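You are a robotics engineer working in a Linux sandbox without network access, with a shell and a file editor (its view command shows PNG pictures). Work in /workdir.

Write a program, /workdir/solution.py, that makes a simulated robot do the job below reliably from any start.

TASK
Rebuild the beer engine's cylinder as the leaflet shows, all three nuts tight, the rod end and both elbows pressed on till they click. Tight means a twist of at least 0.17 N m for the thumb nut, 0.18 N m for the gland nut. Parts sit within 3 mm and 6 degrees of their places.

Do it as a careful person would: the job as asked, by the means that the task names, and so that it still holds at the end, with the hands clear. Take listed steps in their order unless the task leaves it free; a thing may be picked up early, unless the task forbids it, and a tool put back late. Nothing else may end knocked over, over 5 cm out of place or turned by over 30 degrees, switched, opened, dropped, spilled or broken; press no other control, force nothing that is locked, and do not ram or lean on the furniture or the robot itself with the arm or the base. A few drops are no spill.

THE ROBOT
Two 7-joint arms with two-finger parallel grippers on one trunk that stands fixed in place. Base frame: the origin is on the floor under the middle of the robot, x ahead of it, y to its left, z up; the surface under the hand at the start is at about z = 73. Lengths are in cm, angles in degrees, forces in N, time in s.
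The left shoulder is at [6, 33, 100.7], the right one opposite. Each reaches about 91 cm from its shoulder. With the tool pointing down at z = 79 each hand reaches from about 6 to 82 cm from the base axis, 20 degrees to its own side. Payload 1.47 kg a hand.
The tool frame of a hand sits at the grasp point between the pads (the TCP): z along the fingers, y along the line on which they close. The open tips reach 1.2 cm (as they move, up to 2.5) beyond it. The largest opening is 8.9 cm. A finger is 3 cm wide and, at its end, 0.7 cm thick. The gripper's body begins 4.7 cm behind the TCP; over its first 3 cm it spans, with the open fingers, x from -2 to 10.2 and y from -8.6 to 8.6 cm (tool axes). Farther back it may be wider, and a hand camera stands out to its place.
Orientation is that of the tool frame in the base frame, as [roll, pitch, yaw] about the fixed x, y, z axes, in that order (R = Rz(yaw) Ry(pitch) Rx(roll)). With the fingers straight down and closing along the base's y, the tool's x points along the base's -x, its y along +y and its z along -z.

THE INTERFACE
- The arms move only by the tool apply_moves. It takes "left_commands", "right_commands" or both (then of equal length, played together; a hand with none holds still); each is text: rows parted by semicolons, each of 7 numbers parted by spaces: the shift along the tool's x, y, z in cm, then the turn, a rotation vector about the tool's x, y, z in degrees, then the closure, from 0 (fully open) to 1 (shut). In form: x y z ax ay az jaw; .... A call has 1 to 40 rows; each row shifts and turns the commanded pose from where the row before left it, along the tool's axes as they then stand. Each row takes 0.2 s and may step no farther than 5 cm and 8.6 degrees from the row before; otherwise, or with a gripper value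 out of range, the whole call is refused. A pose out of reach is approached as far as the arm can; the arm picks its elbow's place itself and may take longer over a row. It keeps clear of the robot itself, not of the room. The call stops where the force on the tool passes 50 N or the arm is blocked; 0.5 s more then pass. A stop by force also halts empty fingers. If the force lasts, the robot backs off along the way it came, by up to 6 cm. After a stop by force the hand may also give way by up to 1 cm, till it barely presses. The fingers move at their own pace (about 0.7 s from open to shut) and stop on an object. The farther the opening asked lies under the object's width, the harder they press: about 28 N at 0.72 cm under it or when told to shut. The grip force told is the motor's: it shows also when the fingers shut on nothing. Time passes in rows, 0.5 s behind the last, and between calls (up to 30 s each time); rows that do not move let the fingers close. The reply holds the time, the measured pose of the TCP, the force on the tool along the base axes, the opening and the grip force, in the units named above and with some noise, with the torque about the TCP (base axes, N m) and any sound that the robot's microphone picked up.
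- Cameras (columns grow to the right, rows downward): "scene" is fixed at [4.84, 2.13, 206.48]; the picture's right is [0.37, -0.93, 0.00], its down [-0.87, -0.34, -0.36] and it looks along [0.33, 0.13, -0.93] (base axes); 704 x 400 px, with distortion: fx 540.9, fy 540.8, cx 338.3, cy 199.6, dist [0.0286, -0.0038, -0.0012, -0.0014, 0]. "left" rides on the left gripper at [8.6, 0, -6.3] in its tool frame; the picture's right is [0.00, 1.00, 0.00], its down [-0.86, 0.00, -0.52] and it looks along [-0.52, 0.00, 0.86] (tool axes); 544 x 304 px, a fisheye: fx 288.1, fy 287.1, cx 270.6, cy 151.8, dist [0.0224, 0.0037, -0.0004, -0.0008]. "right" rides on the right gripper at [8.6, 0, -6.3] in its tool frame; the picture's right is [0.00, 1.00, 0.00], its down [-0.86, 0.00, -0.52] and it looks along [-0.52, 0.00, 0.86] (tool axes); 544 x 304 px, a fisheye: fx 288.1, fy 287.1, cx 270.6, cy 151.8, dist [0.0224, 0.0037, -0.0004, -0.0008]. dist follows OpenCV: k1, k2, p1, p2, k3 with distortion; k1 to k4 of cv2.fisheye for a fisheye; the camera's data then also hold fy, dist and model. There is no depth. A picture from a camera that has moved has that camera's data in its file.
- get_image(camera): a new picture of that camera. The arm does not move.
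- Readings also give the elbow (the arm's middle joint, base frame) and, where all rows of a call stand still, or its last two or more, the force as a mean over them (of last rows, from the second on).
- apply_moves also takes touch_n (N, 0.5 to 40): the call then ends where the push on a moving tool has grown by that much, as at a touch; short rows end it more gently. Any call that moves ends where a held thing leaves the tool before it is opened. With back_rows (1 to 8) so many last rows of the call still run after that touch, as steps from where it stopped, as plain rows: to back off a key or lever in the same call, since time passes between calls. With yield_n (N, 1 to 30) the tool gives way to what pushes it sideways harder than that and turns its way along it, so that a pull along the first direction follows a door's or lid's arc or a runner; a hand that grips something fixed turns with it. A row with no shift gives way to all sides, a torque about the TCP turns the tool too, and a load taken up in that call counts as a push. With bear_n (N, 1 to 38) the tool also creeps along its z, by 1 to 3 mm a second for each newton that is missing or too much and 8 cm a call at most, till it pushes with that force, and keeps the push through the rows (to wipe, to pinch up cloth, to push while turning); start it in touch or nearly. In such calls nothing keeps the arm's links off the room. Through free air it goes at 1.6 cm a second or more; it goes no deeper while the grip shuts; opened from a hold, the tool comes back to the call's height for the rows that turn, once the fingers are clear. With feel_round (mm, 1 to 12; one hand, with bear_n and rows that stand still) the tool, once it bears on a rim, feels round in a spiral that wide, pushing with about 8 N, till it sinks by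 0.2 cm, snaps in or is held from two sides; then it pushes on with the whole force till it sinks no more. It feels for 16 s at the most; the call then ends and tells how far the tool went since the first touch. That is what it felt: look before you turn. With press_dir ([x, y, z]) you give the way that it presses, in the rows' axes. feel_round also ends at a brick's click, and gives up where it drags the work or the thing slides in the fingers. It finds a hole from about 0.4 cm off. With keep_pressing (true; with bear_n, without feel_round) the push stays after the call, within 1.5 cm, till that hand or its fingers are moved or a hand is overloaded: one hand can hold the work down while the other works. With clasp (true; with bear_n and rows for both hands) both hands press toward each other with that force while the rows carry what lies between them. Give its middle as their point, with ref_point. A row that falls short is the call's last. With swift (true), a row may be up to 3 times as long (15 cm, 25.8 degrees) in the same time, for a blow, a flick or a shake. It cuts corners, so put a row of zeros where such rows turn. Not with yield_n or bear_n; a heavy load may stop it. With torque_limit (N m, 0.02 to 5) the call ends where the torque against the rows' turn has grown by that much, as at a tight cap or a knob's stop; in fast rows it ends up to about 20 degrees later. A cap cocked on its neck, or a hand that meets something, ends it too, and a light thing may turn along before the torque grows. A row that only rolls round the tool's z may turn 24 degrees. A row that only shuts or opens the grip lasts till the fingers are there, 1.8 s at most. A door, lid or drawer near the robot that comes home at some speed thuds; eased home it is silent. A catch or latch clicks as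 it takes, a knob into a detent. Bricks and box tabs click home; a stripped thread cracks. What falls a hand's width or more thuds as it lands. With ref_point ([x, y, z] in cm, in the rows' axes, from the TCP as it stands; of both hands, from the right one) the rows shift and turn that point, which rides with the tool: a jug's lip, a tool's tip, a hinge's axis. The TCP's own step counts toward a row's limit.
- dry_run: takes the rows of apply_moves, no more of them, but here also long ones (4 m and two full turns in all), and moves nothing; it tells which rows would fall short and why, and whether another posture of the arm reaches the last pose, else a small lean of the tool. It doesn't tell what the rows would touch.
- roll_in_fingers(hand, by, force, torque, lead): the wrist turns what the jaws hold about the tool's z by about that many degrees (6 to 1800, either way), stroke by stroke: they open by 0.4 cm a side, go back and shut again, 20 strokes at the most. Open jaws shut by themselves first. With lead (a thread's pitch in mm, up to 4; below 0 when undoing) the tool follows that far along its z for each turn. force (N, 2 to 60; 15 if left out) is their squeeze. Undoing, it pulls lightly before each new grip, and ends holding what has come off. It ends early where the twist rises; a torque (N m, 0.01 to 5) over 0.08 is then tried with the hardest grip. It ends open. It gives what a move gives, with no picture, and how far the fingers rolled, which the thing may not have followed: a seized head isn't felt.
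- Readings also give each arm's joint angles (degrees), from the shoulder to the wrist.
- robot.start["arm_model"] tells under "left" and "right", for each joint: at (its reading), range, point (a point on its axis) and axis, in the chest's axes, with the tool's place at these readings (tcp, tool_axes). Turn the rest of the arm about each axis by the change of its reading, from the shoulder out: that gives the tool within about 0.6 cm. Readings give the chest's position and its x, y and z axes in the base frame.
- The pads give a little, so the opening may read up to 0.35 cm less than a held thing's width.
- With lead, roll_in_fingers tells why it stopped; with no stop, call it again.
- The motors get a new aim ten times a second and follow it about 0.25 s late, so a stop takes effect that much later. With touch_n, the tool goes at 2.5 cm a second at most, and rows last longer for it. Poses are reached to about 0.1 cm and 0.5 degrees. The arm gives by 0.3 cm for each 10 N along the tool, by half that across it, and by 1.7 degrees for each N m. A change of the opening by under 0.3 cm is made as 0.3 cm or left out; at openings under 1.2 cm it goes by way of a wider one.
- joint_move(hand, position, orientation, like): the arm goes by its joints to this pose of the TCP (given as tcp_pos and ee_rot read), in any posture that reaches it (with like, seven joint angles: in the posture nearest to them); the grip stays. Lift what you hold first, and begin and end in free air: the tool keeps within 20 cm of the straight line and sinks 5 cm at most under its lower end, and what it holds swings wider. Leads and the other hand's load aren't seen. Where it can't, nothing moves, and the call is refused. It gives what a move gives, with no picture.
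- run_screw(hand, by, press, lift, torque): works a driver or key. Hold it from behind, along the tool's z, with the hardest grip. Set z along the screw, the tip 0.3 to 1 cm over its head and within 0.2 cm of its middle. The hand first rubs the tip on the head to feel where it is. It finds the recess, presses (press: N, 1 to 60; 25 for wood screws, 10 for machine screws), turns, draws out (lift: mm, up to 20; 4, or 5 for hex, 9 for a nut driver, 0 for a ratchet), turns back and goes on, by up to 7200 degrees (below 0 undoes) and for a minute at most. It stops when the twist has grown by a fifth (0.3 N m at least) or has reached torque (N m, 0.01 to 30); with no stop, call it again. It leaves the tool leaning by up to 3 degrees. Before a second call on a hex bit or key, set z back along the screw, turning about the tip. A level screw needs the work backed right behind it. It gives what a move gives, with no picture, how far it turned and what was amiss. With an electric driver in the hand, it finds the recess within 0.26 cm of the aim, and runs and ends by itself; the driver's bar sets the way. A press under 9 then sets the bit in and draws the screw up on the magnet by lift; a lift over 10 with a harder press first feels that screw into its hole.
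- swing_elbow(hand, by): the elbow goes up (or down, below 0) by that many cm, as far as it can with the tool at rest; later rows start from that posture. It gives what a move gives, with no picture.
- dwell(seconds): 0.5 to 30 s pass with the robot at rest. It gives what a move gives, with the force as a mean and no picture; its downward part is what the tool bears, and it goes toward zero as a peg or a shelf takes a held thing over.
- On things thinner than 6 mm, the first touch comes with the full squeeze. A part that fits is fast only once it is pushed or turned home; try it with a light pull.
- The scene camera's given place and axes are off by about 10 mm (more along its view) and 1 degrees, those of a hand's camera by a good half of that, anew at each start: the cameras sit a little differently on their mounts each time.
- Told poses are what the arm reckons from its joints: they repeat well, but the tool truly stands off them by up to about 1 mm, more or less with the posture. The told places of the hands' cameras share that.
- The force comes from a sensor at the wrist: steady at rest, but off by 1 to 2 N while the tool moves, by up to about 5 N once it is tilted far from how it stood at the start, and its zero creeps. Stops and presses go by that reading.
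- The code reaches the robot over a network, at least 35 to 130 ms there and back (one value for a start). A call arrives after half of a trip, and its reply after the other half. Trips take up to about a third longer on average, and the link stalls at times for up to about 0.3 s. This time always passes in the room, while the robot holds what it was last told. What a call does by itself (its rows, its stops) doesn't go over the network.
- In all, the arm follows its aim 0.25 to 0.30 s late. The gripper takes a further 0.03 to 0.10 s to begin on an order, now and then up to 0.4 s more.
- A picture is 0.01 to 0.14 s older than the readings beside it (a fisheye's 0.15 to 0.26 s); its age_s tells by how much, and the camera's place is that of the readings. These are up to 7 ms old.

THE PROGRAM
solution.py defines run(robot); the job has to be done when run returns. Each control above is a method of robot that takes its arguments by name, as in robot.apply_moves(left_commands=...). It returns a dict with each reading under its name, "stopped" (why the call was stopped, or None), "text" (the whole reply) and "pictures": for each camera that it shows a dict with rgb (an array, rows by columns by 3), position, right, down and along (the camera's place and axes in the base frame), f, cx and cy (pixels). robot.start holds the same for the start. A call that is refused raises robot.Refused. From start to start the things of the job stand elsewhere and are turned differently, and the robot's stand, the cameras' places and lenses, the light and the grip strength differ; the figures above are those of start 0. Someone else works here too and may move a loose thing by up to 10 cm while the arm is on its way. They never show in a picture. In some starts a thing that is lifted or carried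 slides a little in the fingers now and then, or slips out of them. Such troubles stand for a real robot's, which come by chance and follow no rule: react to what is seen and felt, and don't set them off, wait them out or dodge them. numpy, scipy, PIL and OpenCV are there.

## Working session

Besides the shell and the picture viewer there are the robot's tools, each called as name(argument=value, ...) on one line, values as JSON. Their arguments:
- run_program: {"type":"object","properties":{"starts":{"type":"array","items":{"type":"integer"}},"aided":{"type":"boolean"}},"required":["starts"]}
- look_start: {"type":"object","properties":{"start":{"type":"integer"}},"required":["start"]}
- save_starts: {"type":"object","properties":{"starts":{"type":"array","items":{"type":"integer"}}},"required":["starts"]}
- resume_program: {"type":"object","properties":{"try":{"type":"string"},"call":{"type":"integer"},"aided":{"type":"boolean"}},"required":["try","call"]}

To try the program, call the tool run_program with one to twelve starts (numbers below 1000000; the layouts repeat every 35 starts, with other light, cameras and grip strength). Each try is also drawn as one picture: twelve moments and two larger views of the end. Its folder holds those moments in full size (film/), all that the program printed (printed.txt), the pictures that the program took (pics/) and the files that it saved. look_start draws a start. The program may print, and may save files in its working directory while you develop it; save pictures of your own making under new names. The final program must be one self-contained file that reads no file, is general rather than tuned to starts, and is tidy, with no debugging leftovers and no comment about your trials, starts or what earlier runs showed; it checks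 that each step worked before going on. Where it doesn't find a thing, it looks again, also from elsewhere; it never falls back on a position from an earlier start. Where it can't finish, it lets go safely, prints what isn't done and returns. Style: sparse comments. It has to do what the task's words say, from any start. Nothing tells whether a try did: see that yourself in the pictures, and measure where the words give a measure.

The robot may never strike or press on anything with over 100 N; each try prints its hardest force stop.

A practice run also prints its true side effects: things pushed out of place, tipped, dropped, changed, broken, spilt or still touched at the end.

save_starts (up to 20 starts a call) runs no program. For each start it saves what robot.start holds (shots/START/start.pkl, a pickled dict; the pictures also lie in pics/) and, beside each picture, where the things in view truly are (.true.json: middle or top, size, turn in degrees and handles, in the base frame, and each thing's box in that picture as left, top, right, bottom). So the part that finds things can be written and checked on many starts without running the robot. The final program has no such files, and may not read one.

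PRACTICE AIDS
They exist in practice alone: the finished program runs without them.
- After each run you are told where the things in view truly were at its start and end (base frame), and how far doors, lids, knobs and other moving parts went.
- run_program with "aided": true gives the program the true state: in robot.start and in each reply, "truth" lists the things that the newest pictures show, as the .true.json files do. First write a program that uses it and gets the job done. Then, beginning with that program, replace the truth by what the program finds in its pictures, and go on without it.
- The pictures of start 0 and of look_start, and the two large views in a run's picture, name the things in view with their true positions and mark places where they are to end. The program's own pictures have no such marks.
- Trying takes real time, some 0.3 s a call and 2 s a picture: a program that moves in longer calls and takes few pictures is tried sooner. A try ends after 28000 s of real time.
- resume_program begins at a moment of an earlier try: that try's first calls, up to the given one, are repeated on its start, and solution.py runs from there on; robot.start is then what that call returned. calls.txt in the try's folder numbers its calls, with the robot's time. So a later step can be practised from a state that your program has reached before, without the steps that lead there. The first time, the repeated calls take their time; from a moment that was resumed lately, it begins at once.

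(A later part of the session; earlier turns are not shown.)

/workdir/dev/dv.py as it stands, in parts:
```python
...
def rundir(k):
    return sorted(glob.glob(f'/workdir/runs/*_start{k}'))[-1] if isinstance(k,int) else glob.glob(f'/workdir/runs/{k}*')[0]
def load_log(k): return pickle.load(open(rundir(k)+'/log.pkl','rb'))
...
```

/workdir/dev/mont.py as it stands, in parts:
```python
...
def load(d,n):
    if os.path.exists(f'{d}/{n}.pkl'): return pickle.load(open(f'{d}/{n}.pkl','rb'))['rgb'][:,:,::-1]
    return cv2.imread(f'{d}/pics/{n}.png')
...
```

```bash
cd /workdir && cat dev/dv.py dev/v.py; cat runs/009*/printed.txt; tail -5 runs/009*/calls.txt; ls pics shots start0 start0/pics | head -80
```

```text
import sys,pickle,glob,os,json,time
def _load(files):
    src=''.join(open(f).read() for f in files)
    exec(compile(src,'<src>','exec'),globals())
_load(sorted(glob.glob('/workdir/src/[a-y]_*.py')))
np.set_printoptions(precision=3,suppress=True,linewidth=170)
def old_shot(d,n,mount,hand=None):
    c=pickle.load(open(f'/workdir/{d}/{n}.pkl','rb'))
    if hand is None: hand=min(HANDS,key=lambda h:norm(c[h+'_pose'][0]-c['position']))
    s=Shot(c,mount,frame(*c[hand+'_pose']),c[hand+'_open']); s.raw=c; s.name=n; return s
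def draw(sights,x,sc=4,pad=12,box=None,dots=True):
    shot=sights[0].shot
    for s in sights: s.outline(x)
    uv=np.vstack([s.uv for s in sights])
    if box is None:
        lo=np.maximum(uv.min(0)-pad,0).astype(int); hi=np.minimum(uv.max(0)+pad,shot.size).astype(int)
    else: lo,hi=np.array(box[:2]),np.array(box[2:])
    im=shot.rgb[lo[1]:hi[1],lo[0]:hi[0],::-1]
    if sc>20: sc=sc/max(im.shape[:2])
    im=cv2.resize(im,None,fx=sc,fy=sc,interpolation=cv2.INTER_CUBIC)
    if dots:
      for p in uv: cv2.circle(im,tuple(np.round(((p-lo+.5)*sc-.5)*16).astype(int)),16,(255,0,255),-1,cv2.LINE_AA,4)
    return np.ascontiguousarray(im[::-1,::-1]) if shot.fisheye else im
def tile(ims,width=1900,out='/tmp/m.png',labels=None):
    rows=[[]];w=0
    for i,im in enumerate(ims):
        im=np.ascontiguousarray(im)
        if labels: cv2.putText(im,str(labels[i]),(3,13),0,0.45,(0,0,0),3);cv2.putText(im,str(labels[i]),(3,13),0,0.45,(0,255,255),1)
        if w+im.shape[1]>width and rows[-1]: rows.append([]);w=0
        rows[-1].append(im);w+=im.shape[1]
    R=[]
    for r in rows:
        h=max(i.shape[0] for i in r); R.append(np.hstack([np.pad(i,((0,h-i.shape[0]),(0,2),(0,0))) for i in r]))
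    W=max(r.shape[1] for r in R)
    cv2.imwrite(out,np.vstack([np.pad(r,((0,2),(0,W-r.shape[1]),(0,0))) for r in R]))
def measure(items,x0,spread,names,reaches=(5,4,3,2,2,1.5,1.5,1.5)):
    """items: (shot, solids(x), relative(x)); dimensions are parameters too."""
    class S(Sight):
        def __init__(s,shot,f,rel,clear=False,masked=True): Sight.__init__(s,shot,None,rel,clear=clear,masked=masked); s.f=f
        def outline(s,x):
            s.solids=s.f(x); Sight.outline(s,x); s.x0=x.copy()
            s.eye=inv(s.relative(x))[:3,3]; s.step=max(0.08,3.0*norm(s.eye)/s.shot.focal[0])
            s.allP=np.vstack([q.edges(s.eye,s.step)[0] for q in s.solids])
            from scipy.spatial import cKDTree
            s.idx=cKDTree(s.allP).query(s.P)[1] if len(s.P) else np.zeros(0,int)
        def misses(s,x):
            P=np.vstack([q.edges(s.eye,s.step)[0] for q in s.f(x)])
            if len(P)!=len(s.allP):
                P2=np.vstack([q.edges(s.eye,s.step)[0] for q in s.f(2*s.x0-x)])
                P=2*s.allP-P2 if len(P2)==len(s.allP) else s.allP
            return ((s.shot.lens(carry(s.relative(x),P[s.idx]))-s.target)*s.normal).sum(1)
    ss=[S(*i) for i in items]
    f=Fit(ss,x0,spread,reaches)
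    print(' '.join(f'{n}={v:.3f}({e:.3f})' for n,v,e in zip(names,f.x,f.error) if e>0)); print('share',np.round(f.shares,2))
    return f,ss
class Pm:
    def __init__(s,/,**k): s.names=list(k); s.x0=[v[0] for v in k.values()]; s.sp=[v[1] for v in k.values()]
    def __call__(s,x):
        class O: pass
        o=O(); o.__dict__.update(zip(s.names,x)); return o

if os.path.exists('/tmp/m.png'): os.remove('/tmp/m.png')

def pose_of(r,h): return frame(r[h+'_tcp_pos'],Rotation.from_euler('xyz',r[h+'_ee_rot'],degrees=True).as_matrix())
def rundir(k):
    return sorted(glob.glob(f'/workdir/runs/*_start{k}'))[-1] if isinstance(k,int) else glob.glob(f'/workdir/runs/{k}*')[0]
def load_log(k): return pickle.load(open(rundir(k)+'/log.pkl','rb'))
def log_shots(log,mounts=None):
    mounts=mounts or {h:np.zeros(6) for h in HANDS+('scene',)}
    out=[];last=log[0][2]
    for i,(name,kw,r) in enumerate(log):
        if isinstance(r,dict) and 'left_tcp_pos' in r: last=r
        if name=='get_image':
            c=kw['camera']
            s=Shot(r['pictures'][c],mounts[c]) if c=='scene' else Shot(r['pictures'][c],mounts[c],pose_of(last,c),last[c+'_opening'])
            s.cam=c;s.call=i;s.truth=r.get('truth'); out.append(s)
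    return out
def survey_data(k):
    f=f'/tmp/sv_{k}.pkl'
    log=pickle.load(open(sorted(glob.glob(f'/workdir/runs/*_start{k}'))[0]+'/log.pkl','rb'))
    if os.path.exists(f):
        mounts,base=pickle.load(open(f,'rb')); shots=log_shots(log,mounts)
    else:
        shots=log_shots(log); base=pickle.load(open('/tmp/fix.pkl','rb'))[k%35]; base[2,3]=73
        mounts={'scene':np.zeros(6)}
        for h in HANDS:
            m=[s for s in shots if s.cam==h]
            if m: base=calibrate(m,base).pose; mounts[h]=m[0].mount
        pickle.dump((mounts,base),open(f,'wb')); shots=log_shots(log,mounts)
    st=log[0][2]; truth={}
    for r in [st]+[r for n,_,r in log if n=='get_image']:
        tr=r.get('truth') or []
        for t in (tr if isinstance(tr,list) else sum(tr.values(),[])): truth[(t['name'],tuple(t['centre']))]=t
    return [s for s in shots if s.cam!='scene'],base,[t for t in truth.values() if 'stopper' not in t['name']],[s for s in shots if s.cam=='scene']
def show_fits(k,lo=0,hi=10**9,sc=380,tags=None,plain=False):
    log=load_log(k); b,fits=pickle.load(open(rundir(k)+'/fits.pkl','rb')); ims=[];labs=[]
    for n,tag,call,uv,share in fits:
        if not lo<=n<=hi or (tags and tag not in tags) or call<=b: continue
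        r=log[call-b][2]; rgb=list(r['pictures'].values())[0]['rgb']
        l=np.maximum(uv.min(0)-25,0).astype(int); h=np.minimum(uv.max(0)+25,(544,304)).astype(int)
        im=(255*(rgb[l[1]:h[1],l[0]:h[0],::-1]/255.)**0.75).astype(np.uint8); f=sc/max(im.shape[:2])
        im=cv2.resize(im,None,fx=f,fy=f,interpolation=cv2.INTER_CUBIC)
        if not plain:
          for p in uv: cv2.circle(im,tuple(np.round(((p-l+.5)*f-.5)*16).astype(int)),14,(255,0,255),-1,cv2.LINE_AA,4)
        ims.append(im[::-1,::-1]); labs.append(f'{call} {tag} {share:.2f}')
    tile(ims,labels=labs)
def show_pics(k,calls=None,lo=0,hi=10**9,f=0.85):
    log=load_log(k); b,_=pickle.load(open(rundir(k)+'/fits.pkl','rb')); ims=[];labs=[]
    for i,(n,kw,r) in enumerate(log):
        if n=='get_image' and (i+b in calls if calls else lo<=i+b<=hi):
            im=(255*(list(r['pictures'].values())[0]['rgb'][...,::-1]/255.)**0.75).astype(np.uint8)
            im=cv2.resize(im,None,fx=f,fy=f,interpolation=cv2.INTER_CUBIC)
            ims.append(im if kw['camera']=='scene' else im[::-1,::-1]); labs.append(i+b)
    tile(ims,labels=labs)
def truths(k,name,lo=0,hi=10**9):
    log=load_log(k); b,_=pickle.load(open(rundir(k)+'/fits.pkl','rb')); last=None
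    for i,(n,kw,r) in enumerate(log):
        if isinstance(r,dict) and lo<=i+b<=hi:
            t=[(t['centre'],t['yaw'],t['tilt']) for t in r.get('truth') or [] if t['name'].endswith(name)]
            if t and t!=last: print(i+b,n,t); last=t
import sys; sys.path.insert(0,'/workdir/dev')
from dv import *
exec(sys.argv[1])
barrel seal ends 0.43 stopped in row 7 (left hand): the force on the tool changed by as much as was asked; the commanded pose now lies on the row's line, as far along as the tool got [0.3 0.  0.1]
inlet valve ends 1.14 stopped in row 10 (left hand): the force on the tool changed by as much as was asked; the commanded pose now lies on the row's line, as far along as the tool got [0.5 0.1 0.1]
barrel ends 0.13 stopped in row 20 (left hand): the force on the tool changed by as much as was asked; the commanded pose now lies on the row's line, as far along as the tool got [ 0.2  0.2 -0.1]
piston ends -0.19 None [ 0.   0.2 -1.2]
real 292 cpu 27
148 267.6 s apply_moves
149 267.7 s get_image
150 268.7 s apply_moves
151 271.1 s apply_moves
152 271.2 s get_image
pics:

shots:
0
1
10
11
12
13
14
15
16
17
18
19
2
20
21
22
23
24
25
26
27
28
29
3
30
31
32
33
34
4
5
6
7
8
9

start0:
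pics

start0/pics:
000_left.json
000_left.png
000_right.json
000_right.png
000_scene.json
000_scene.png
```

```bash
cd /workdir && python3 dev/v.py "show_pics('009',lo=39,hi=152,f=0.85)"; python3 dev/v.py "
log=load_log('009')
for i in range(39,86):
    n,k,r=log[i]
    print(i,n,{a:b for a,b in k.items() if 'commands' not in a}, np.round(r.get('left_tcp_pos'),2), r.get('left_opening'), r.get('left_grasp_force'), r.get('left_wrist_force'), (k.get('left_commands') or '')[-7:])
" | cut -c1-170; python3 dev/v.py "show_pics('009',lo=39,hi=152,f=0.85)"
```

```text
39 apply_moves {} [ 30.02  42.94 110.05] 8.88 0.1 [0.3, -0.1, 0.0] 
40 apply_moves {} [ 30.02  42.94 110.05] 6.99 0.0 [0.1, 0.0, 0.0]  0.2140
41 apply_moves {} [41.63 14.64 82.03] 6.99 0.0 [0.3, -0.1, 0.0]  0.2140Traceback (most recent call last):
  File "/workdir/dev/v.py", line 3, in <module>
    exec(sys.argv[1])
    ~~~~^^^^^^^^^^^^^
  File "<string>", line 5, in <module>
    return _wrapfunc(a, 'round', decimals=decimals, out=out)
    return _wrapit(obj, method, *args, **kwds)
    result = getattr(arr, method)(*args, **kwds)
TypeError: unsupported operand type(s) for *: 'NoneType' and 'float'
```

View /tmp/m.png

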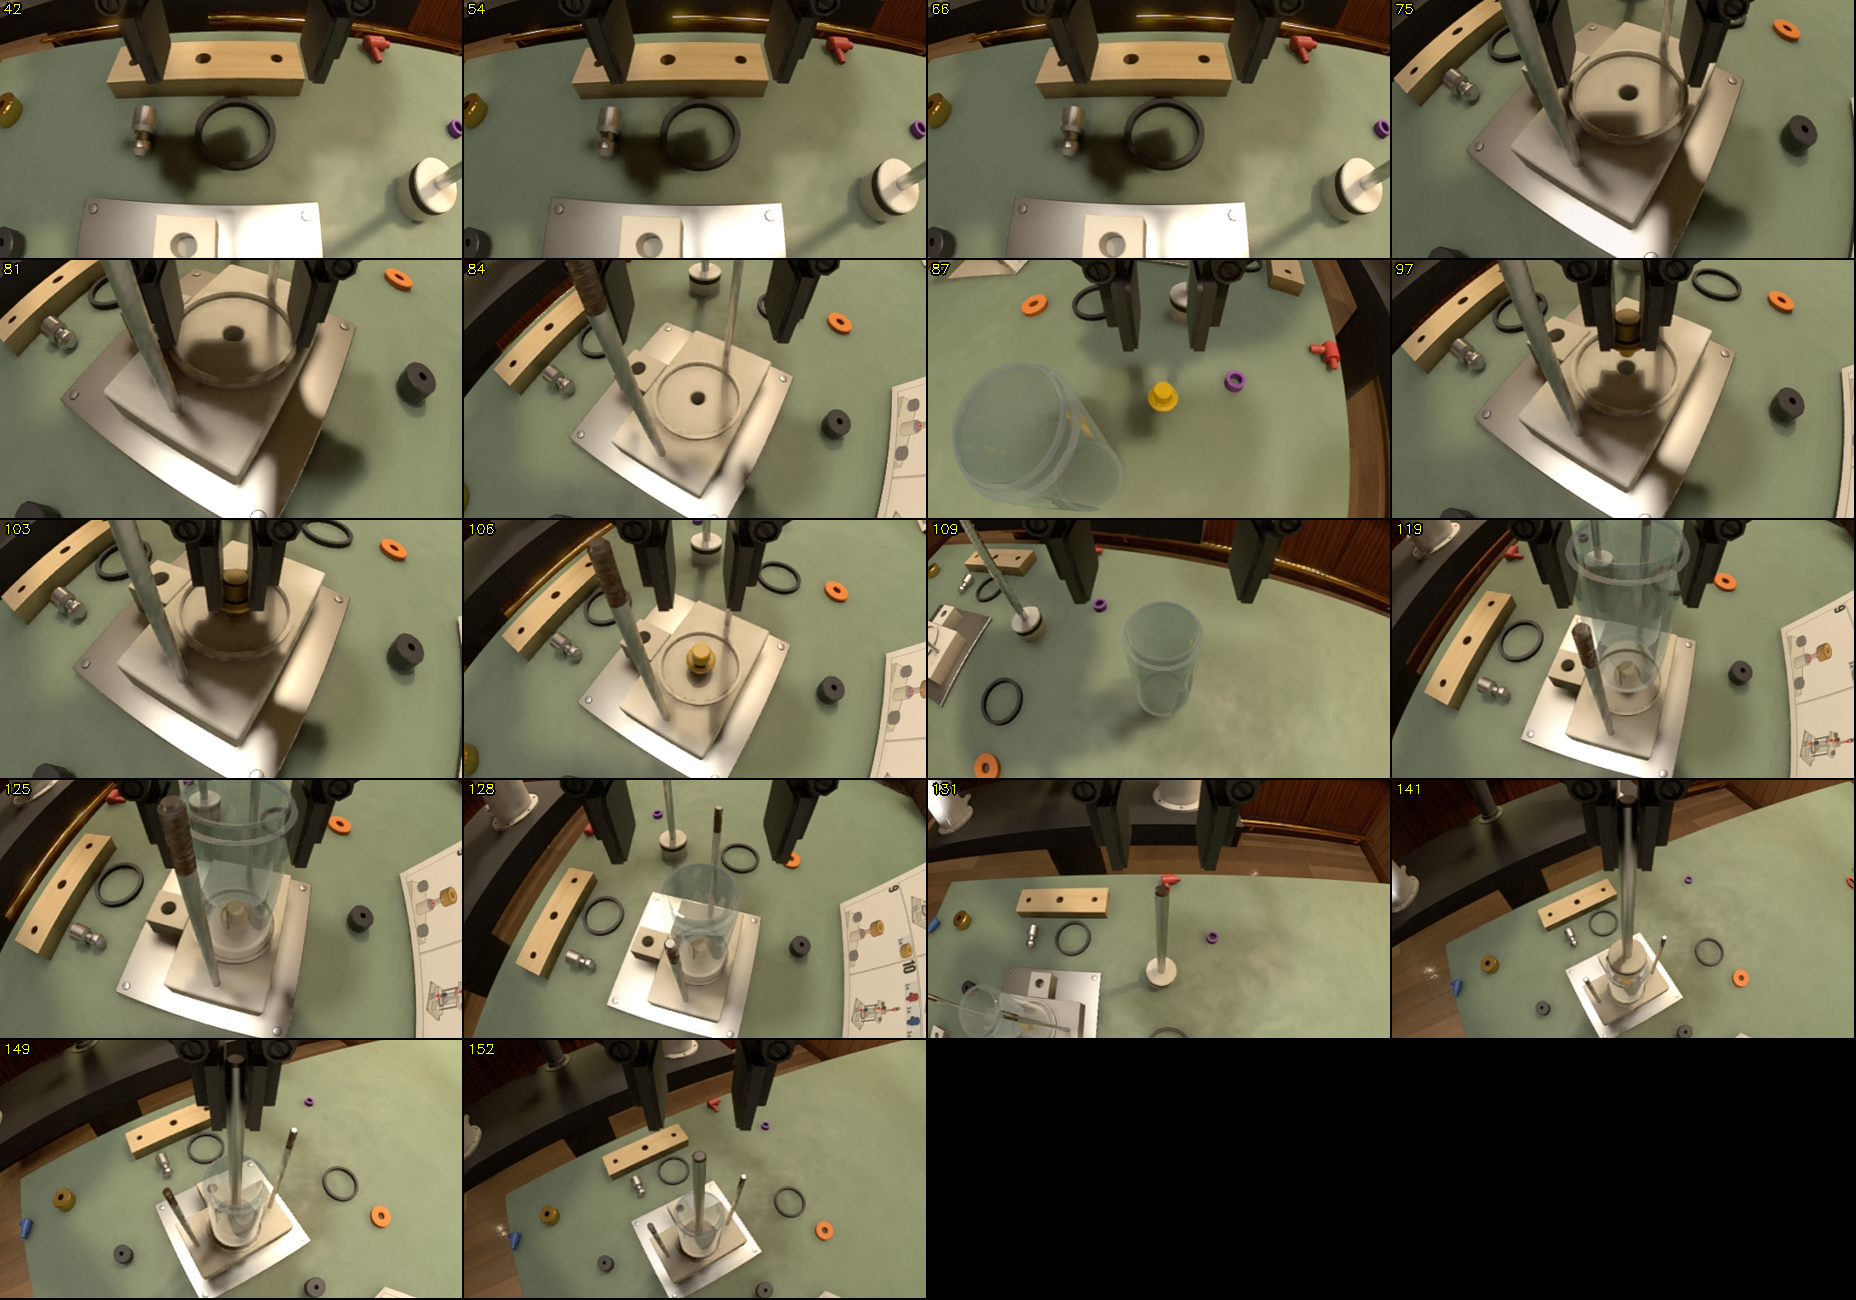

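```bash
cd /workdir && cat >> dev/dv.py <<'EOF'
def calls(k,lo,hi,h='left'):
    log=load_log(k); b,_=pickle.load(open(rundir(k)+'/fits.pkl','rb'))
    for i,(n,kw,r) in enumerate(log):
        if not lo<=i+b<=hi: continue
        if n=='get_image': print(i+b,'pic',kw['camera']); continue
        if isinstance(r,str): print(i+b,n,'REFUSED',r); continue
        rows=(kw.get(h+'_commands') or '').split(';')
        print(i+b,n[:5],len(rows),{a:(round(v,2) if isinstance(v,float) else v) for a,v in kw.items() if 'commands' not in a} or '',np.round(r[h+'_tcp_pos'],2),np.round(r[h+'_ee_rot'],1),'op',r[h+'_opening'],r[h+'_grasp_force'],'F',r[h+'_wrist_force'],'M',r[h+'_moment'],'STOP' if r.get('stopped') else '')
EOF
python3 dev/v.py "calls('009',41,152)" | cut -c1-190; python3 dev/v.py "
for n in ('valve','barrel','piston','barrel seal'): print(n); truths('009',n,40)"
```

```text
41 apply 13  [41.63 14.64 82.03] [180.    0.3   0. ] op 6.99 0.0 F [0.3, -0.1, 0.0] M [0.03, 0.03, -0.01] 
42 pic left
43 apply 2  [41.59 14.65 78.73] [179.9   0.1  -0.5] op 6.99 0.0 F [0.5, 0.0, -0.1] M [0.01, 0.06, 0.0] 
44 apply 2  [41.64 14.57 78.74] [179.9   0.1   0. ] op 6.99 0.1 F [0.2, 0.1, 0.0] M [0.0, 0.01, 0.0] 
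45 apply 2  [41.64 14.72 78.73] [-179.8   -0.3    0. ] op 6.99 0.1 F [0.3, -0.1, 0.1] M [0.03, 0.04, -0.01] 
46 apply 2  [41.65 14.57 78.65] [179.8   0.1  -0.5] op 6.99 0.1 F [0.2, 0.0, 0.2] M [0.02, 0.03, 0.0] 
47 apply 2  [41.59 14.64 78.76] [179.8   0.1   0. ] op 6.99 0.1 F [0.1, 0.1, 0.2] M [0.0, 0.01, 0.0] 
48 apply 17 {'touch_n': 4} [41.6  14.67 75.24] [-179.8   -0.2    0. ] op 6.99 0.0 F [0.2, -0.2, 0.0] M [0.04, 0.01, 0.01] 
49 apply 1  [41.6  14.67 75.26] [-179.8   -0.2    0. ] op 5.62 0.8 F [0.5, 0.2, -0.1] M [-0.03, 0.04, 0.01] 
50 apply 1  [41.6  14.68 75.25] [-179.8   -0.2    0. ] op 7.03 0.2 F [0.2, 0.1, -0.2] M [0.01, 0.01, 0.0] 
51 apply 3  [41.6  14.6  82.19] [-179.9    0.1   -0.5] op 7.03 0.0 F [0.3, 0.3, -0.1] M [-0.04, 0.03, 0.0] 
52 apply 1  [41.61 14.59 82.19] [-179.9    0.1   -0.5] op 7.03 0.1 F [0.5, 0.0, 0.3] M [0.01, 0.06, 0.0] 
53 apply 3  [41.61 14.59 82.19] [-179.9    0.1    0. ] op 7.03 0.2 F [0.0, 0.3, -0.2] M [-0.02, 0.0, -0.01] 
54 pic left
55 apply 2  [41.59 14.76 78.72] [-180.     0.    -0.1] op 7.03 0.0 F [0.2, 0.0, 0.0] M [0.02, 0.02, 0.0] 
56 apply 2  [41.6  14.62 78.71] [-180.     0.    -0.1] op 7.03 0.0 F [0.1, 0.1, -0.1] M [0.0, 0.01, 0.0] 
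57 apply 2  [41.6  14.77 78.71] [-180.    0.    0.] op 7.03 0.0 F [0.2, 0.2, -0.2] M [-0.02, 0.01, -0.01] 
58 apply 2  [41.54 14.7  78.71] [180.    0.   -0.5] op 7.03 0.0 F [0.5, 0.3, -0.1] M [-0.03, 0.07, 0.0] 
59 apply 2  [41.62 14.63 78.73] [-180.    0.    0.] op 7.03 0.1 F [0.3, 0.2, -0.2] M [-0.02, 0.02, -0.01] 
60 apply 16 {'touch_n': 4} [41.6  14.73 75.24] [-180.    0.    0.] op 7.03 0.0 F [0.4, -0.2, 0.0] M [0.04, 0.04, 0.0] 
61 apply 1  [41.6  14.73 75.26] [-180.    0.    0.] op 5.74 0.7 F [0.3, 0.0, 0.2] M [0.01, 0.03, 0.0] 
62 apply 1  [41.6  14.73 75.27] [-180.    -0.1    0. ] op 7.03 0.1 F [0.3, 0.2, 0.1] M [-0.02, 0.03, 0.0] 
63 apply 3  [41.58 14.75 82.18] [-180.    -0.1   -0.5] op 7.03 0.1 F [0.2, 0.0, -0.2] M [0.01, 0.02, 0.0] 
64 apply 1  [41.57 14.75 82.16] [-180.     0.    -0.5] op 7.03 0.1 F [0.4, 0.3, -0.2] M [-0.03, 0.06, 0.0] 
65 apply 3  [41.64 14.65 82.18] [180.   -0.1   0. ] op 7.03 0.1 F [0.2, 0.1, -0.2] M [0.0, 0.01, 0.0] 
66 pic left
67 apply 2  [41.52 14.85 78.8 ] [180.   0.   0.] op 7.03 0.0 F [0.4, 0.0, 0.0] M [0.01, 0.04, 0.01] 
68 apply 2  [41.58 14.63 78.71] [-180.     0.    -0.5] op 7.03 0.1 F [0.3, 0.1, -0.1] M [-0.01, 0.03, 0.01] 
69 apply 2  [41.59 14.78 78.7 ] [-180.    0.    0.] op 7.03 0.0 F [0.6, 0.1, 0.1] M [0.0, 0.07, -0.01] 
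70 apply 2  [41.59 14.77 78.7 ] [-180.    0.    0.] op 7.03 0.1 F [0.2, 0.1, -0.3] M [-0.01, 0.01, -0.01] 
71 apply 17 {'touch_n': 4} [41.59 14.76 75.2 ] [180.    0.   -0.5] op 7.03 0.1 F [0.2, 0.1, 0.0] M [0.0, 0.01, 0.0] 
72 apply 1  [41.58 14.76 75.19] [180.    0.   -0.5] op 5.7 1.4 F [0.1, 0.0, 0.2] M [0.03, 0.03, 0.0] 
73 apply 7  [41.65 14.76 78.16] [180.    0.   -0.5] op 5.62 0.0 F [0.2, 0.4, 0.0] M [-0.04, 0.03, -0.01] 
74 apply 18  [55.67 12.08 80.26] [179.8   0.1 -60.3] op 5.62 0.0 F [0.3, 0.1, -0.2] M [-0.01, 0.03, 0.0] 
75 pic left
76 apply 2  [55.7  12.07 79.31] [-179.7    0.2  -60.3] op 5.62 0.0 F [0.3, 0.0, 0.0] M [0.01, 0.02, 0.0] 
77 apply 2  [55.69 12.08 79.33] [180.   -0.4 -60.2] op 5.62 0.1 F [0.2, 0.2, -0.3] M [-0.02, 0.01, 0.0] 
78 apply 2  [55.77 12.   79.23] [179.9   0.1 -60.3] op 5.62 0.0 F [0.3, 0.1, -0.1] M [-0.01, 0.03, 0.0] 
79 apply 2  [55.76 12.14 79.21] [179.9   0.  -60.2] op 5.62 0.1 F [0.3, 0.1, -0.1] M [0.0, 0.04, 0.0] 
80 apply 10 {'touch_n': 4} [55.83 12.14 78.71] [179.8   0.1 -60.3] op 5.62 0.2 F [0.3, 0.0, 0.1] M [-0.01, 0.03, 0.0] STOP
81 pic left
82 apply 1  [55.83 12.14 78.71] [179.8   0.1 -60.2] op 7.03 0.0 F [0.2, 0.0, 0.0] M [0.0, 0.02, 0.0] 
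83 apply 8  [55.82 12.16 85.71] [179.8   0.  -60.2] op 7.03 0.1 F [0.2, 0.2, -0.1] M [-0.02, 0.02, 0.0] 
84 pic left
85 apply 1  [55.81 12.15 85.69] [179.8   0.1 -60.3] op 2.52 0.0 F [0.1, 0.1, -0.1] M [-0.01, 0.01, 0.0] 
86 apply 31  [47.31 39.73 84.38] [-179.    -2.2  104.8] op 2.52 0.0 F [0.2, 0.2, 0.0] M [-0.01, 0.02, 0.01] 
87 pic left
88 apply 2  [47.12 39.91 80.84] [-179.7   -0.1  104.7] op 2.52 0.1 F [0.3, 0.0, 0.0] M [0.01, 0.03, 0.0] 
89 apply 2  [47.08 40.07 80.82] [179.6   0.1 104.7] op 2.52 0.1 F [0.4, 0.0, 0.0] M [0.01, 0.04, 0.0] 
90 apply 2  [47.13 39.9  80.84] [-179.8   -0.1  104.7] op 2.52 0.0 F [0.2, 0.1, 0.2] M [0.01, 0.01, 0.0] 
91 apply 2  [47.11 40.08 80.72] [-180.     0.3  105.2] op 2.52 0.1 F [0.1, 0.3, 0.0] M [-0.04, -0.01, 0.0] 
92 apply 2  [47.12 39.93 80.83] [179.8  -0.4 104.7] op 2.52 0.0 F [0.2, -0.1, -0.1] M [0.02, 0.03, 0.0] 
93 apply 17 {'touch_n': 4} [47.08 39.99 77.33] [-179.7   -0.1  104.7] op 2.52 0.1 F [0.2, 0.1, 0.1] M [-0.01, 0.01, 0.01] 
94 apply 1  [47.07 40.   77.33] [180.    0.3 104.7] op 1.37 23.2 F [0.2, 0.0, 0.0] M [0.01, 0.02, 0.01] 
95 apply 7  [47.06 39.99 80.38] [180.    0.3 104.7] op 1.37 23.0 F [0.2, 0.0, -0.3] M [0.01, 0.02, -0.01] 
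96 apply 33  [55.75 12.1  81.72] [-179.8    0.5  -59.9] op 1.37 22.9 F [0.0, 0.1, -0.1] M [0.0, -0.01, 0.0] 
97 pic left
98 apply 2  [55.67 11.95 80.77] [179.6   0.4 -60.4] op 1.37 23.4 F [0.1, 0.4, -0.1] M [-0.06, 0.0, 0.01] 
99 apply 2  [55.73 12.05 80.9 ] [-179.7    0.   -59.9] op 1.37 23.2 F [0.2, 0.3, -0.2] M [-0.03, 0.02, 0.0] 
100 apply 2  [55.68 11.98 80.88] [179.9   0.5 -60.2] op 1.37 23.7 F [0.1, 0.1, -0.3] M [-0.01, -0.01, 0.0] 
101 apply 2  [55.69 11.98 80.89] [179.9   0.5 -60.2] op 1.37 23.0 F [0.1, 0.2, -0.1] M [-0.02, 0.0, 0.0] 
102 apply 17 {'touch_n': 4} [55.83 11.99 80.19] [179.9   0.5 -60.2] op 1.37 22.7 F [0.5, 0.1, 0.1] M [-0.04, 0.0, 0.01] STOP
103 pic left
104 apply 1  [55.77 12.05 80.19] [179.9   0.5 -60.2] op 2.55 0.1 F [-0.1, 0.0, 0.1] M [0.02, -0.02, 0.0] 
105 apply 8  [55.69 11.96 87.14] [179.9   0.5 -60.2] op 2.55 0.0 F [-0.1, 0.0, -0.1] M [0.02, -0.03, 0.0] 
106 pic left
107 apply 1  [55.7  11.95 87.16] [179.9   0.5 -60.2] op 7.03 0.0 F [0.1, 0.1, 0.0] M [0.0, 0.0, 0.0] 
108 apply 18  [50.91 47.29 90.52] [-179.9    0.    14.8] op 7.03 0.1 F [-0.1, 0.0, 0.0] M [0.01, -0.02, 0.0] 
109 pic left
110 apply 2  [50.9  47.31 87.11] [-179.9    0.    14.9] op 7.03 0.0 F [-0.1, 0.5, -0.2] M [-0.05, -0.03, -0.01] 
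111 apply 2  [50.98 47.21 87.15] [-179.9   -0.1   14.8] op 7.03 0.0 F [0.1, 0.0, 0.0] M [0.01, 0.0, 0.0] 
112 apply 2  [50.99 47.24 87.15] [179.4   0.1  14.8] op 7.03 0.0 F [0.1, 0.0, -0.3] M [0.02, 0.0, 0.0] 
113 apply 2  [50.88 47.27 87.04] [-179.9   -0.1   14.8] op 7.03 0.1 F [0.1, 0.0, -0.3] M [0.01, 0.0, 0.0] 
114 apply 2  [50.96 47.18 87.19] [-179.9   -0.1   14.8] op 7.03 0.0 F [0.0, -0.1, 0.0] M [0.02, -0.02, 0.01] 
115 apply 17 {'touch_n': 4} [50.89 47.3  83.56] [179.9   0.4  14.8] op 7.03 0.1 F [-0.1, 0.4, -0.1] M [-0.05, -0.03, 0.0] 
116 apply 1  [50.9  47.29 83.57] [179.8   0.3  14.8] op 5.4 22.9 F [0.2, -0.1, 0.1] M [-0.06, -0.05, 0.0] 
117 apply 7  [50.91 47.31 86.54] [179.9   0.3  14.8] op 5.4 22.2 F [0.1, 0.2, -1.7] M [-0.02, 0.0, 0.0] 
118 apply 23  [55.82 12.09 89.85] [179.8   0.3 -74.9] op 5.4 22.8 F [0.0, 0.1, -1.5] M [0.0, -0.01, 0.0] 
119 pic left
120 apply 3  [55.68 12.1  88.84] [179.8   0.3 -74.9] op 5.4 22.5 F [-0.1, 0.2, -1.4] M [-0.03, -0.03, 0.01] 
121 apply 2  [55.75 12.05 88.82] [179.8   0.3 -74.9] op 5.4 22.9 F [-0.2, 0.2, -1.4] M [-0.02, -0.04, 0.01] 
122 apply 2  [55.74 12.05 88.88] [179.8   0.3 -75.4] op 5.4 22.9 F [0.1, 0.1, -1.4] M [0.0, 0.0, 0.0] 
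123 apply 2  [55.68 12.15 88.8 ] [-179.9   -0.1  -74.9] op 5.4 22.8 F [0.1, -0.1, -1.5] M [0.02, 0.01, 0.0] 
124 apply 20 {'touch_n': 4} [55.73 12.11 86.76] [-179.9   -0.2  -74.9] op 5.4 22.3 F [0.2, 0.2, -0.1] M [-0.02, 0.0, 0.01] STOP
125 pic left
126 apply 1  [55.73 12.11 86.76] [-180.    -0.2  -74.9] op 6.96 0.1 F [0.0, 0.2, 0.0] M [-0.02, -0.02, 0.0] 
127 apply 8  [55.68 12.12 93.84] [-179.9   -0.2  -74.9] op 6.96 0.1 F [0.1, 0.3, -0.3] M [-0.03, 0.0, 0.0] 
128 pic left
129 apply 1  [55.68 12.12 93.82] [-180.    -0.2  -74.9] op 3.55 0.0 F [0.1, 0.2, -0.1] M [-0.01, 0.0, 0.0] 
130 apply 14  [ 47.49  28.59 100.16] [-179.5    0.    -0.2] op 3.55 0.0 F [0.1, 0.4, -0.2] M [-0.04, -0.01, 0.0] 
131 pic left
132 apply 2  [47.23 28.58 96.61] [-179.8    0.4   -0.2] op 3.55 0.0 F [-0.1, 0.2, -0.2] M [-0.02, -0.04, 0.0] 
133 apply 2  [47.29 28.5  96.6 ] [179.8   0.   -0.2] op 3.55 0.1 F [-0.2, 0.1, -0.2] M [0.0, -0.04, 0.0] 
134 apply 2  [47.21 28.6  96.6 ] [179.8   0.   -0.2] op 3.55 0.1 F [-0.1, 0.3, -0.1] M [-0.04, -0.03, 0.0] 
135 apply 2  [47.23 28.56 96.49] [-179.4    0.    -0.2] op 3.55 0.1 F [0.1, 0.3, 0.2] M [-0.04, 0.0, 0.0] 
136 apply 2  [47.28 28.59 96.6 ] [179.8   0.   -0.2] op 3.55 0.1 F [-0.1, 0.3, -0.2] M [-0.03, -0.03, 0.0] 
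137 apply 17 {'touch_n': 4} [47.28 28.59 93.08] [-179.8    0.4   -0.2] op 3.55 0.1 F [-0.1, 0.3, -0.1] M [-0.04, -0.03, 0.0] 
138 apply 1  [47.3  28.59 93.2 ] [-179.8    0.4   -0.2] op 0.96 27.9 F [-0.3, 0.2, -0.1] M [-0.02, -0.05, 0.0] 
139 apply 7  [47.29 28.56 96.15] [-179.8    0.4   -0.2] op 0.96 27.8 F [0.1, 0.3, -1.5] M [-0.02, 0.0, 0.0] 
140 apply 15  [ 55.69  12.03 109.52] [-179.7    0.1  -29.8] op 0.96 27.6 F [-0.2, 0.3, -1.5] M [-0.04, -0.02, 0.0] 
141 pic left
142 apply 2  [ 55.74  11.95 108.62] [-179.9    0.5  -30.1] op 0.96 28.5 F [0.0, 0.4, -1.4] M [-0.04, -0.01, 0.0] 
143 apply 2  [ 55.73  11.95 108.58] [-179.9    0.5  -30.1] op 0.96 27.8 F [0.1, 0.3, -1.3] M [-0.04, 0.0, 0.0] 
144 apply 2  [ 55.68  12.03 108.59] [179.9   0.  -30.1] op 0.96 27.7 F [0.0, 0.3, -1.4] M [-0.04, -0.01, -0.01] 
145 apply 2  [ 55.66  11.94 108.6 ] [-179.7    0.1  -29.8] op 0.96 28.1 F [0.3, 0.3, -1.7] M [-0.04, 0.03, 0.0] 
146 apply 40 {'touch_n': 4} [ 55.67  11.99 103.79] [-179.7    0.2  -29.7] op 0.96 27.8 F [-0.1, 0.2, -1.5] M [-0.01, -0.04, 0.0] 
147 apply 40 {'touch_n': 4} [55.7  11.98 99.03] [-179.7    0.2  -29.7] op 0.96 28.2 F [0.1, 0.0, -1.2] M [0.01, 0.0, 0.0] 
148 apply 12 {'touch_n': 4} [55.68 12.02 97.6 ] [-179.7    0.2  -29.7] op 0.96 27.7 F [0.0, 0.2, -1.2] M [-0.01, -0.01, 0.0] 
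149 pic left
150 apply 1  [55.69 12.02 97.61] [-179.7    0.2  -29.7] op 3.48 0.0 F [0.1, 0.1, 0.0] M [0.0, 0.0, 0.0] 
151 apply 9  [ 55.67  11.97 104.6 ] [-179.7    0.2  -29.8] op 3.48 0.0 F [0.0, 0.1, -0.1] M [0.0, 0.0, -0.01] 
152 pic left
valve
40 apply_moves [([47.2, 40.0, 74.4], -147.0, 0)]
94 apply_moves [([47.1, 40.0, 74.5], -147.0, 1)]
95 apply_moves [([47.1, 40.0, 77.5], -147.0, 1)]
96 apply_moves [([55.8, 12.1, 78.9], 48.0, 1)]
98 apply_moves [([55.7, 12.0, 77.9], 48.0, 1)]
99 apply_moves [([55.8, 12.1, 78.0], 48.0, 1)]
100 apply_moves [([55.7, 12.0, 78.0], 48.0, 1)]
102 apply_moves [([55.9, 12.0, 77.3], 48.0, 1)]
150 apply_moves [([55.8, 12.0, 77.3], 48.0, 0)]
barrel
40 apply_moves [([51.0, 47.3, 78.9], 37.0, 0)]
117 apply_moves [([51.0, 47.3, 81.9], 37.0, 0)]
118 apply_moves [([55.9, 12.1, 85.2], -53.0, 0)]
120 apply_moves [([55.7, 12.1, 84.2], -53.0, 0)]
121 apply_moves [([55.8, 12.0, 84.1], -53.0, 0)]
122 apply_moves [([55.8, 12.0, 84.2], -53.0, 0)]
123 apply_moves [([55.8, 12.1, 84.1], -53.0, 0)]
124 apply_moves [([55.8, 12.1, 82.1], -53.0, 0)]
piston
40 apply_moves [([47.4, 28.6, 83.5], -165.0, 0)]
139 apply_moves [([47.4, 28.6, 86.5], -165.0, 0)]
140 apply_moves [([55.8, 12.0, 99.8], 166.0, 1)]
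142 apply_moves [([55.8, 12.0, 99.0], 165.0, 0)]
143 apply_moves [([55.8, 12.0, 98.9], 165.0, 0)]
145 apply_moves [([55.8, 12.0, 98.9], 166.0, 0)]
146 apply_moves [([55.8, 12.0, 94.1], 166.0, 0)]
147 apply_moves [([55.8, 12.0, 89.3], 165.0, 0)]
148 apply_moves [([55.8, 12.0, 87.9], 165.0, 0)]
150 apply_moves [([55.8, 12.0, 87.5], 166.0, 0)]
barrel seal
40 apply_moves [([41.7, 14.6, 73.3], 73.0, 0), ([57.6, 29.5, 73.3], -148.0, 0)]
49 apply_moves [([41.7, 14.6, 73.4], 73.0, 0), ([57.6, 29.5, 73.3], -148.0, 0)]
50 apply_moves [([41.7, 14.6, 73.3], 73.0, 0), ([57.6, 29.5, 73.3], -148.0, 0)]
61 apply_moves [([41.7, 14.7, 73.4], 74.0, 0), ([57.6, 29.5, 73.3], -148.0, 0)]
62 apply_moves [([41.7, 14.7, 73.3], 74.0, 0), ([57.6, 29.5, 73.3], -148.0, 0)]
72 apply_moves [([41.7, 14.7, 73.4], 74.0, 0), ([57.6, 29.5, 73.3], -148.0, 0)]
73 apply_moves [([41.7, 14.8, 73.3], 74.0, 0), ([57.6, 29.5, 73.3], -148.0, 0)]
```

```bash
cd /workdir && python3 dev/v.py "
log=load_log('009')
for t in log[152][2]['truth']: print({k:v for k,v in t.items() if k!='box'})
print(log[150][2]['text'])
for i in range(43,49):
    r=log[i][2]; print(log[i][1]['left_commands'][:110]); print('   ',r['left_joint angles'], r['left_tcp_pos'], r['left_ee_rot'])
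for i in range(88,94):
    r=log[i][2]; print(log[i][1]['left_commands'][:110]); print('   ',r['left_joint angles'], r['left_tcp_pos'], r['left_ee_rot'])
"
```

```text
{'name': 'inlet valve', 'centre': [55.8, 12.0, 77.3], 'size': [2.3, 2.3, 2.9], 'yaw': 48.0, 'tilt': 0, 'foot_top_z': [75.8, 78.7]}
{'name': 'barrel seal', 'centre': [41.7, 14.8, 73.3], 'size': [5.9, 5.9, 0.7], 'yaw': 74.0, 'tilt': 0, 'foot_top_z': [73.0, 73.7]}
{'name': 'barrel seal', 'centre': [57.6, 29.5, 73.3], 'size': [5.9, 5.9, 0.7], 'yaw': -148.0, 'tilt': 0, 'foot_top_z': [73.0, 73.7]}
{'name': 'cylinder barrel', 'centre': [55.8, 12.1, 82.1], 'size': [5.4, 5.4, 11.8], 'yaw': -53.0, 'tilt': 0, 'foot_top_z': [76.2, 88.0]}
{'name': 'piston', 'centre': [55.8, 12.0, 87.5], 'size': [4.1, 4.1, 21.0], 'yaw': 166.0, 'tilt': 0, 'foot_top_z': [77.0, 98.0]}
{'name': 'piston flap', 'centre': [65.4, 31.5, 73.4], 'size': [3.4, 3.4, 0.8], 'yaw': -110.0, 'tilt': 0, 'foot_top_z': [73.0, 73.8]}
{'name': 'top end', 'centre': [64.4, -8.4, 75.2], 'size': [12.6, 9.1, 4.4], 'yaw': -97.0, 'tilt': 0, 'foot_top_z': [73.0, 77.4]}
{'name': 'rod seal', 'centre': [41.6, 36.3, 73.5], 'size': [1.8, 1.8, 1.0], 'yaw': -23.0, 'tilt': 0, 'foot_top_z': [73.0, 74.0]}
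{'name': 'thumb nut', 'centre': [52.0, -2.4, 73.9], 'size': [2.5, 2.5, 1.8], 'yaw': -12.0, 'tilt': 0, 'foot_top_z': [73.0, 74.8]}
{'name': 'thumb nut', 'centre': [67.3, 16.7, 73.9], 'size': [2.5, 2.5, 1.8], 'yaw': -175.0, 'tilt': 0, 'foot_top_z': [73.0, 74.8]}
{'name': 'gland nut', 'centre': [39.5, -9.5, 74.0], 'size': [3.5, 3.5, 2.0], 'yaw': -113.0, 'tilt': 0, 'foot_top_z': [73.0, 75.0]}
{'name': 'rod end', 'centre': [42.1, 7.8, 73.9], 'size': [1.9, 1.9, 3.6], 'yaw': 0.0, 'tilt': 97, 'foot_top_z': [72.7, 75.1]}
{'name': 'inlet elbow', 'centre': [40.5, -18.9, 73.7], 'size': [1.8, 3.3, 3.3], 'yaw': -121.0, 'tilt': 90, 'foot_top_z': [72.5, 74.9]}
{'name': 'outlet elbow', 'centre': [31.7, 30.3, 73.7], 'size': [1.8, 3.3, 3.3], 'yaw': 5.0, 'tilt': 90, 'foot_top_z': [72.5, 74.9]}
{'name': 'cylinder leaflet', 'centre': [84.3, 4.7, 86.3], 'size': [42.0, 19.3, 26.5], 'yaw': -87.0, 'tilt': 0, 'foot_top_z': [73.0, 99.5]}
{'name': 'blue stopper', 'centre': [46.3, -58.5, 76.4], 'size': [3.0, 3.0, 5.2], 'yaw': 90.0, 'tilt': 0, 'foot_top_z': [73.8, 79.0]}
time: 268.7
left_tcp_pos: [55.69, 12.02, 97.61]
left_ee_rot: [-179.7, 0.2, -29.7]
left_wrist_force: [0.1, 0.1, 0.0]
left_mean force: [-0.05, 0.12, -0.25]
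left_moment: [0.0, 0.0, 0.0]
left_opening: 3.48
left_grasp_force: 0.0
left_joint angles: [29.5, 13.2, -7.2, 99.1, 1.5, 68.0, -7.8]
left_elbow: [16.6, 27.79, 127.99]
right_tcp_pos: [30.04, -42.98, 109.9]
right_ee_rot: [-179.9, -0.1, 70.3]
right_wrist_force: [0.0, 0.6, 0.4]
right_mean force: [-0.07, 0.64, 0.38]
right_moment: [-0.08, -0.02, -0.01]
right_opening: 8.88
right_grasp_force: 0.1
right_joint angles: [-0.5, -43.5, -13.4, 130.2, -9.1, 92.5, -81.0]
right_elbow: [-10.5, -34.1, 125.49]
left joints allow a turn about the tool's z of: [170.0, -190.0]
chest position: [0.01, -0.01, 100.7]
chest axes: [[1.0, 0.0, 0.0], [0.0, 1.0, 0.0], [0.0, 0.0, 1.0]]
0.0107 0.0073 3.3186 0.0146 0.3052 0.1596 0.2140; 0.0000 0.0000 0.0000 0.0000 0.0000 0.0000 0.2140
    [32.6, 6.7, -5.2, 143.3, 1.5, 30.0, 25.6] [41.59, 14.65, 78.73] [179.9, 0.1, -0.5]
0.0335 0.0170 0.0186 0.1139 0.1054 -0.3403 0.2140; 0.0000 0.0000 0.0000 0.0000 0.0000 0.0000 0.2140
    [32.7, 6.8, -5.3, 143.2, 1.6, 30.1, 26.1] [41.64, 14.57, 78.74] [179.9, 0.1, 0.0]
-0.0167 -0.0627 0.0285 0.1143 0.1050 0.1597 0.2140; 0.0000 0.0000 0.0000 0.0000 0.0000 0.0000 0.2140
    [32.8, 6.6, -5.5, 143.5, 0.6, 29.8, 26.9] [41.64, 14.72, 78.73] [-179.8, -0.3, 0.0]
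-0.0168 0.0874 0.0182 -0.1862 -0.2945 0.1602 0.2140; 0.0000 0.0000 0.0000 0.0000 0.0000 0.0000 0.2140
    [32.6, 7.0, -5.2, 143.2, 1.6, 29.9, 25.6] [41.65, 14.57, 78.65] [179.8, 0.1, -0.5]
-0.0274 -0.0622 -0.0616 0.2139 0.1057 -0.3402 0.2140; 0.0000 0.0000 0.0000 0.0000 0.0000 0.0000 0.2140
    [32.6, 6.6, -5.3, 143.4, 1.6, 30.0, 26.1] [41.59, 14.64, 78.76] [179.8, 0.1, 0.0]
0.0039 -0.0004 0.2949 0.0214 0.0105 0.0160 0.2140; 0.0038 -0.0003 0.2949 0.0214 0.0105 0.0160 0.2140; 0.0038 -
    [32.5, 12.7, -4.8, 143.7, 1.8, 23.6, 26.2] [41.6, 14.67, 75.24] [-179.8, -0.2, 0.0]
0.1609 -0.0798 3.5834 -1.0053 -2.2009 -0.0213 0.7162; 0.0000 0.0000 0.0000 0.0000 0.0000 0.0000 0.7162
    [8.7, 6.4, -18.0, 139.1, 3.3, 35.0, 92.7] [47.12, 39.91, 80.84] [-179.7, -0.1, 104.7]
0.0756 -0.0046 0.0328 -0.3060 -0.1009 -0.1401 0.7162; 0.0000 0.0000 0.0000 0.0000 0.0000 0.0000 0.7162
    [8.5, 6.1, -18.1, 139.8, 3.4, 34.0, 92.4] [47.08, 40.07, 80.82] [179.6, 0.1, 104.7]
-0.0892 -0.0068 0.0127 0.3937 0.0999 -0.1400 0.7162; 0.0000 0.0000 0.0000 0.0000 0.0000 0.0000 0.7162
    [8.7, 6.4, -18.0, 139.2, 3.3, 35.0, 92.8] [47.13, 39.9, 80.84] [-179.8, -0.1, 104.7]
0.0878 -0.0118 0.0328 -0.2060 -0.1008 -0.1402 0.7162; 0.0000 0.0000 0.0000 0.0000 0.0000 0.0000 0.7162
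    [8.4, 6.5, -18.1, 139.4, 4.1, 34.5, 92.3] [47.11, 40.08, 80.72] [-180.0, 0.3, 105.2]
-0.0914 -0.0390 -0.0869 -0.0052 0.2994 0.3597 0.7162; 0.0000 0.0000 0.0000 0.0000 0.0000 0.0000 0.7162
    [8.8, 6.2, -18.1, 139.6, 2.7, 34.4, 93.3] [47.12, 39.93, 80.83] [179.8, -0.4, 104.7]
0.0036 -0.0020 0.2923 0.0194 -0.0401 -0.0141 0.7162; 0.0038 -0.0019 0.2923 0.0194 -0.0400 -0.0141 0.7162; 0.00
    [12.3, 12.3, -21.0, 139.8, 8.8, 29.3, 88.7] [47.08, 39.99, 77.33] [-179.7, -0.1, 104.7]
```

View /workdir/runs/009_start35/film.png

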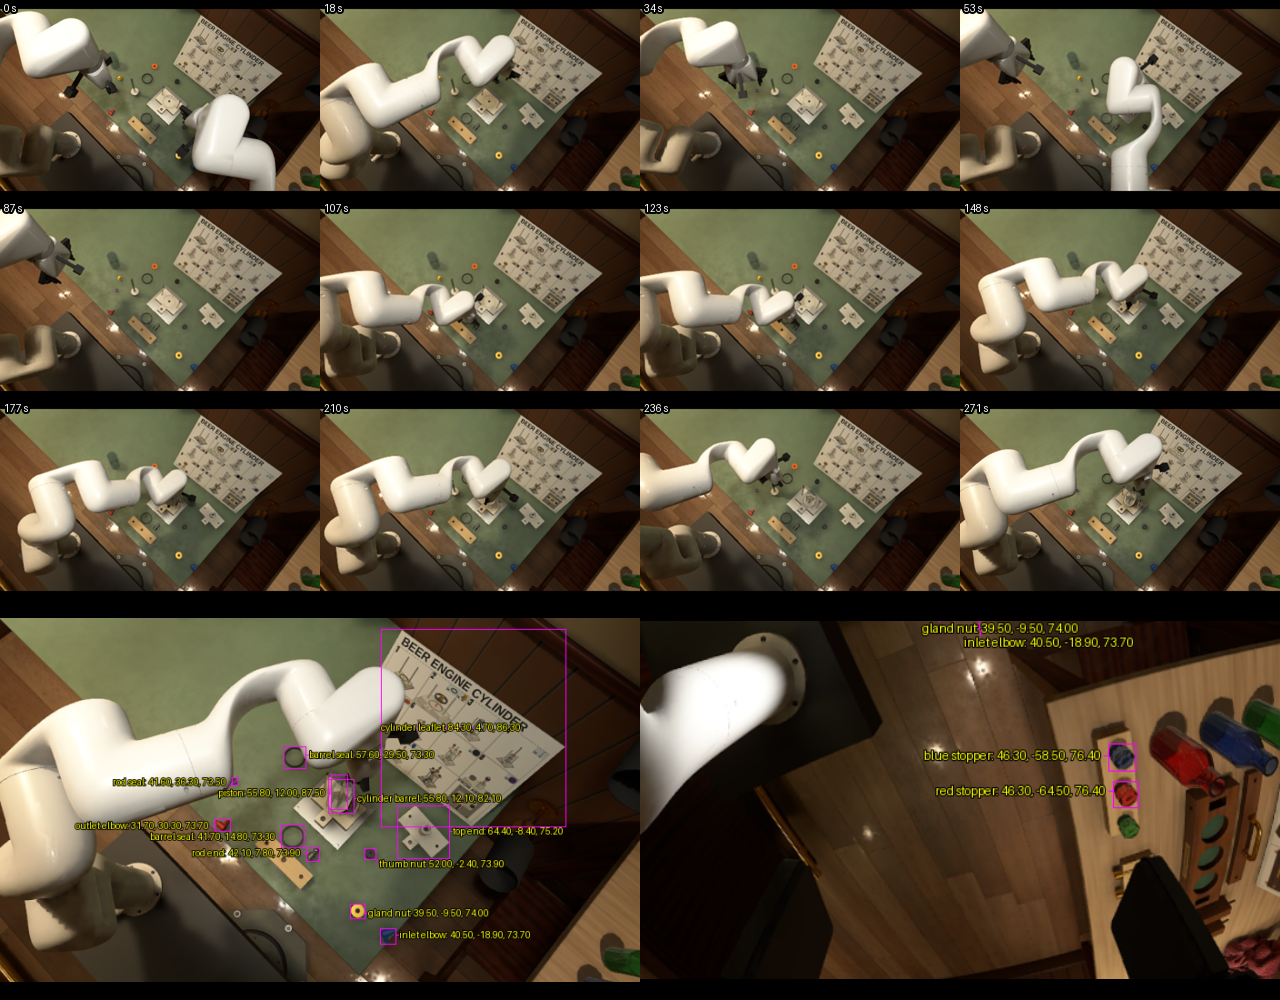

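```bash
cd /workdir && ls runs/004* runs/005* runs/006* | head -150 | tr '\n' ' '; ls /tmp/*.png /tmp/*.pkl 2>/dev/null
```

```text
runs/004_start0: calls.txt film.png leaf_0_0.pkl leaf_0_1.pkl leaf_0_2.pkl leaf_1_0.pkl leaf_1_1.pkl leaf_1_2.pkl leaf_2_0.pkl leaf_2_1.pkl leaf_2_2.pkl leaf_3_0.pkl leaf_3_1.pkl leaf_3_2.pkl printed.txt solution.py  runs/005_start0: barrel_0.pkl barrel_1.pkl block_0.pkl block_1.pkl blue_0.pkl blue_1.pkl blue_2.pkl blue_3.pkl calls.txt film.png fix_0.pkl fix_1.pkl fix_2.pkl fix_3.pkl fix_4.pkl fixlow_0.pkl fixlow_1.pkl fixtop_0.pkl fixtop_1.pkl flap_0.pkl gland_0.pkl gland_1.pkl grip_0_0.pkl grip_0_1.pkl grip_0_2.pkl grip_1_0.pkl grip_1_1.pkl grip_1_2.pkl grip_2_0.pkl grip_2_1.pkl grip_2_2.pkl piston_0.pkl pistontop_0.pkl printed.txt red_0.pkl red_1.pkl ring_0.pkl rodend_0.pkl rodend_1.pkl rodend_2.pkl rodseal_0.pkl rodseal_1.pkl solution.py thumb_0.pkl thumb_1.pkl top_0.pkl top_1.pkl top_2.pkl valve_0.pkl valve_1.pkl  runs/006_start0: Lcal_0.pkl Lcal_1.pkl Lcal_2.pkl Lcal_3.pkl Lcal_4.pkl Lcal_5.pkl Rcal_0.pkl Rcal_1.pkl Rcal_2.pkl Rcal_3.pkl Rcal_4.pkl Rcal_5.pkl calls.txt film.png grip_0_0.pkl grip_1_0.pkl grip_2_0.pkl grip_2_1.pkl grip_2_2.pkl grip_3_0.pkl grip_4_0.pkl grip_4_1.pkl grip_4_2.pkl log.pkl printed.txt solution.py /tmp/M0.pkl
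/tmp/a.png
/tmp/fix.pkl
/tmp/l0.png
/tmp/l1.png
/tmp/l2.png
/tmp/m1.png
/tmp/sv_35.pkl
/tmp/sv_36.pkl
/tmp/sv_37.pkl
/tmp/sv_38.pkl
/tmp/sv_39.pkl
/tmp/sv_40.pkl
/tmp/sv_41.pkl
/tmp/sv_42.pkl
/tmp/sv_43.pkl
/tmp/sv_44.pkl
/tmp/sv_45.pkl
/tmp/sv_46.pkl
/tmp/sv_47.pkl
```

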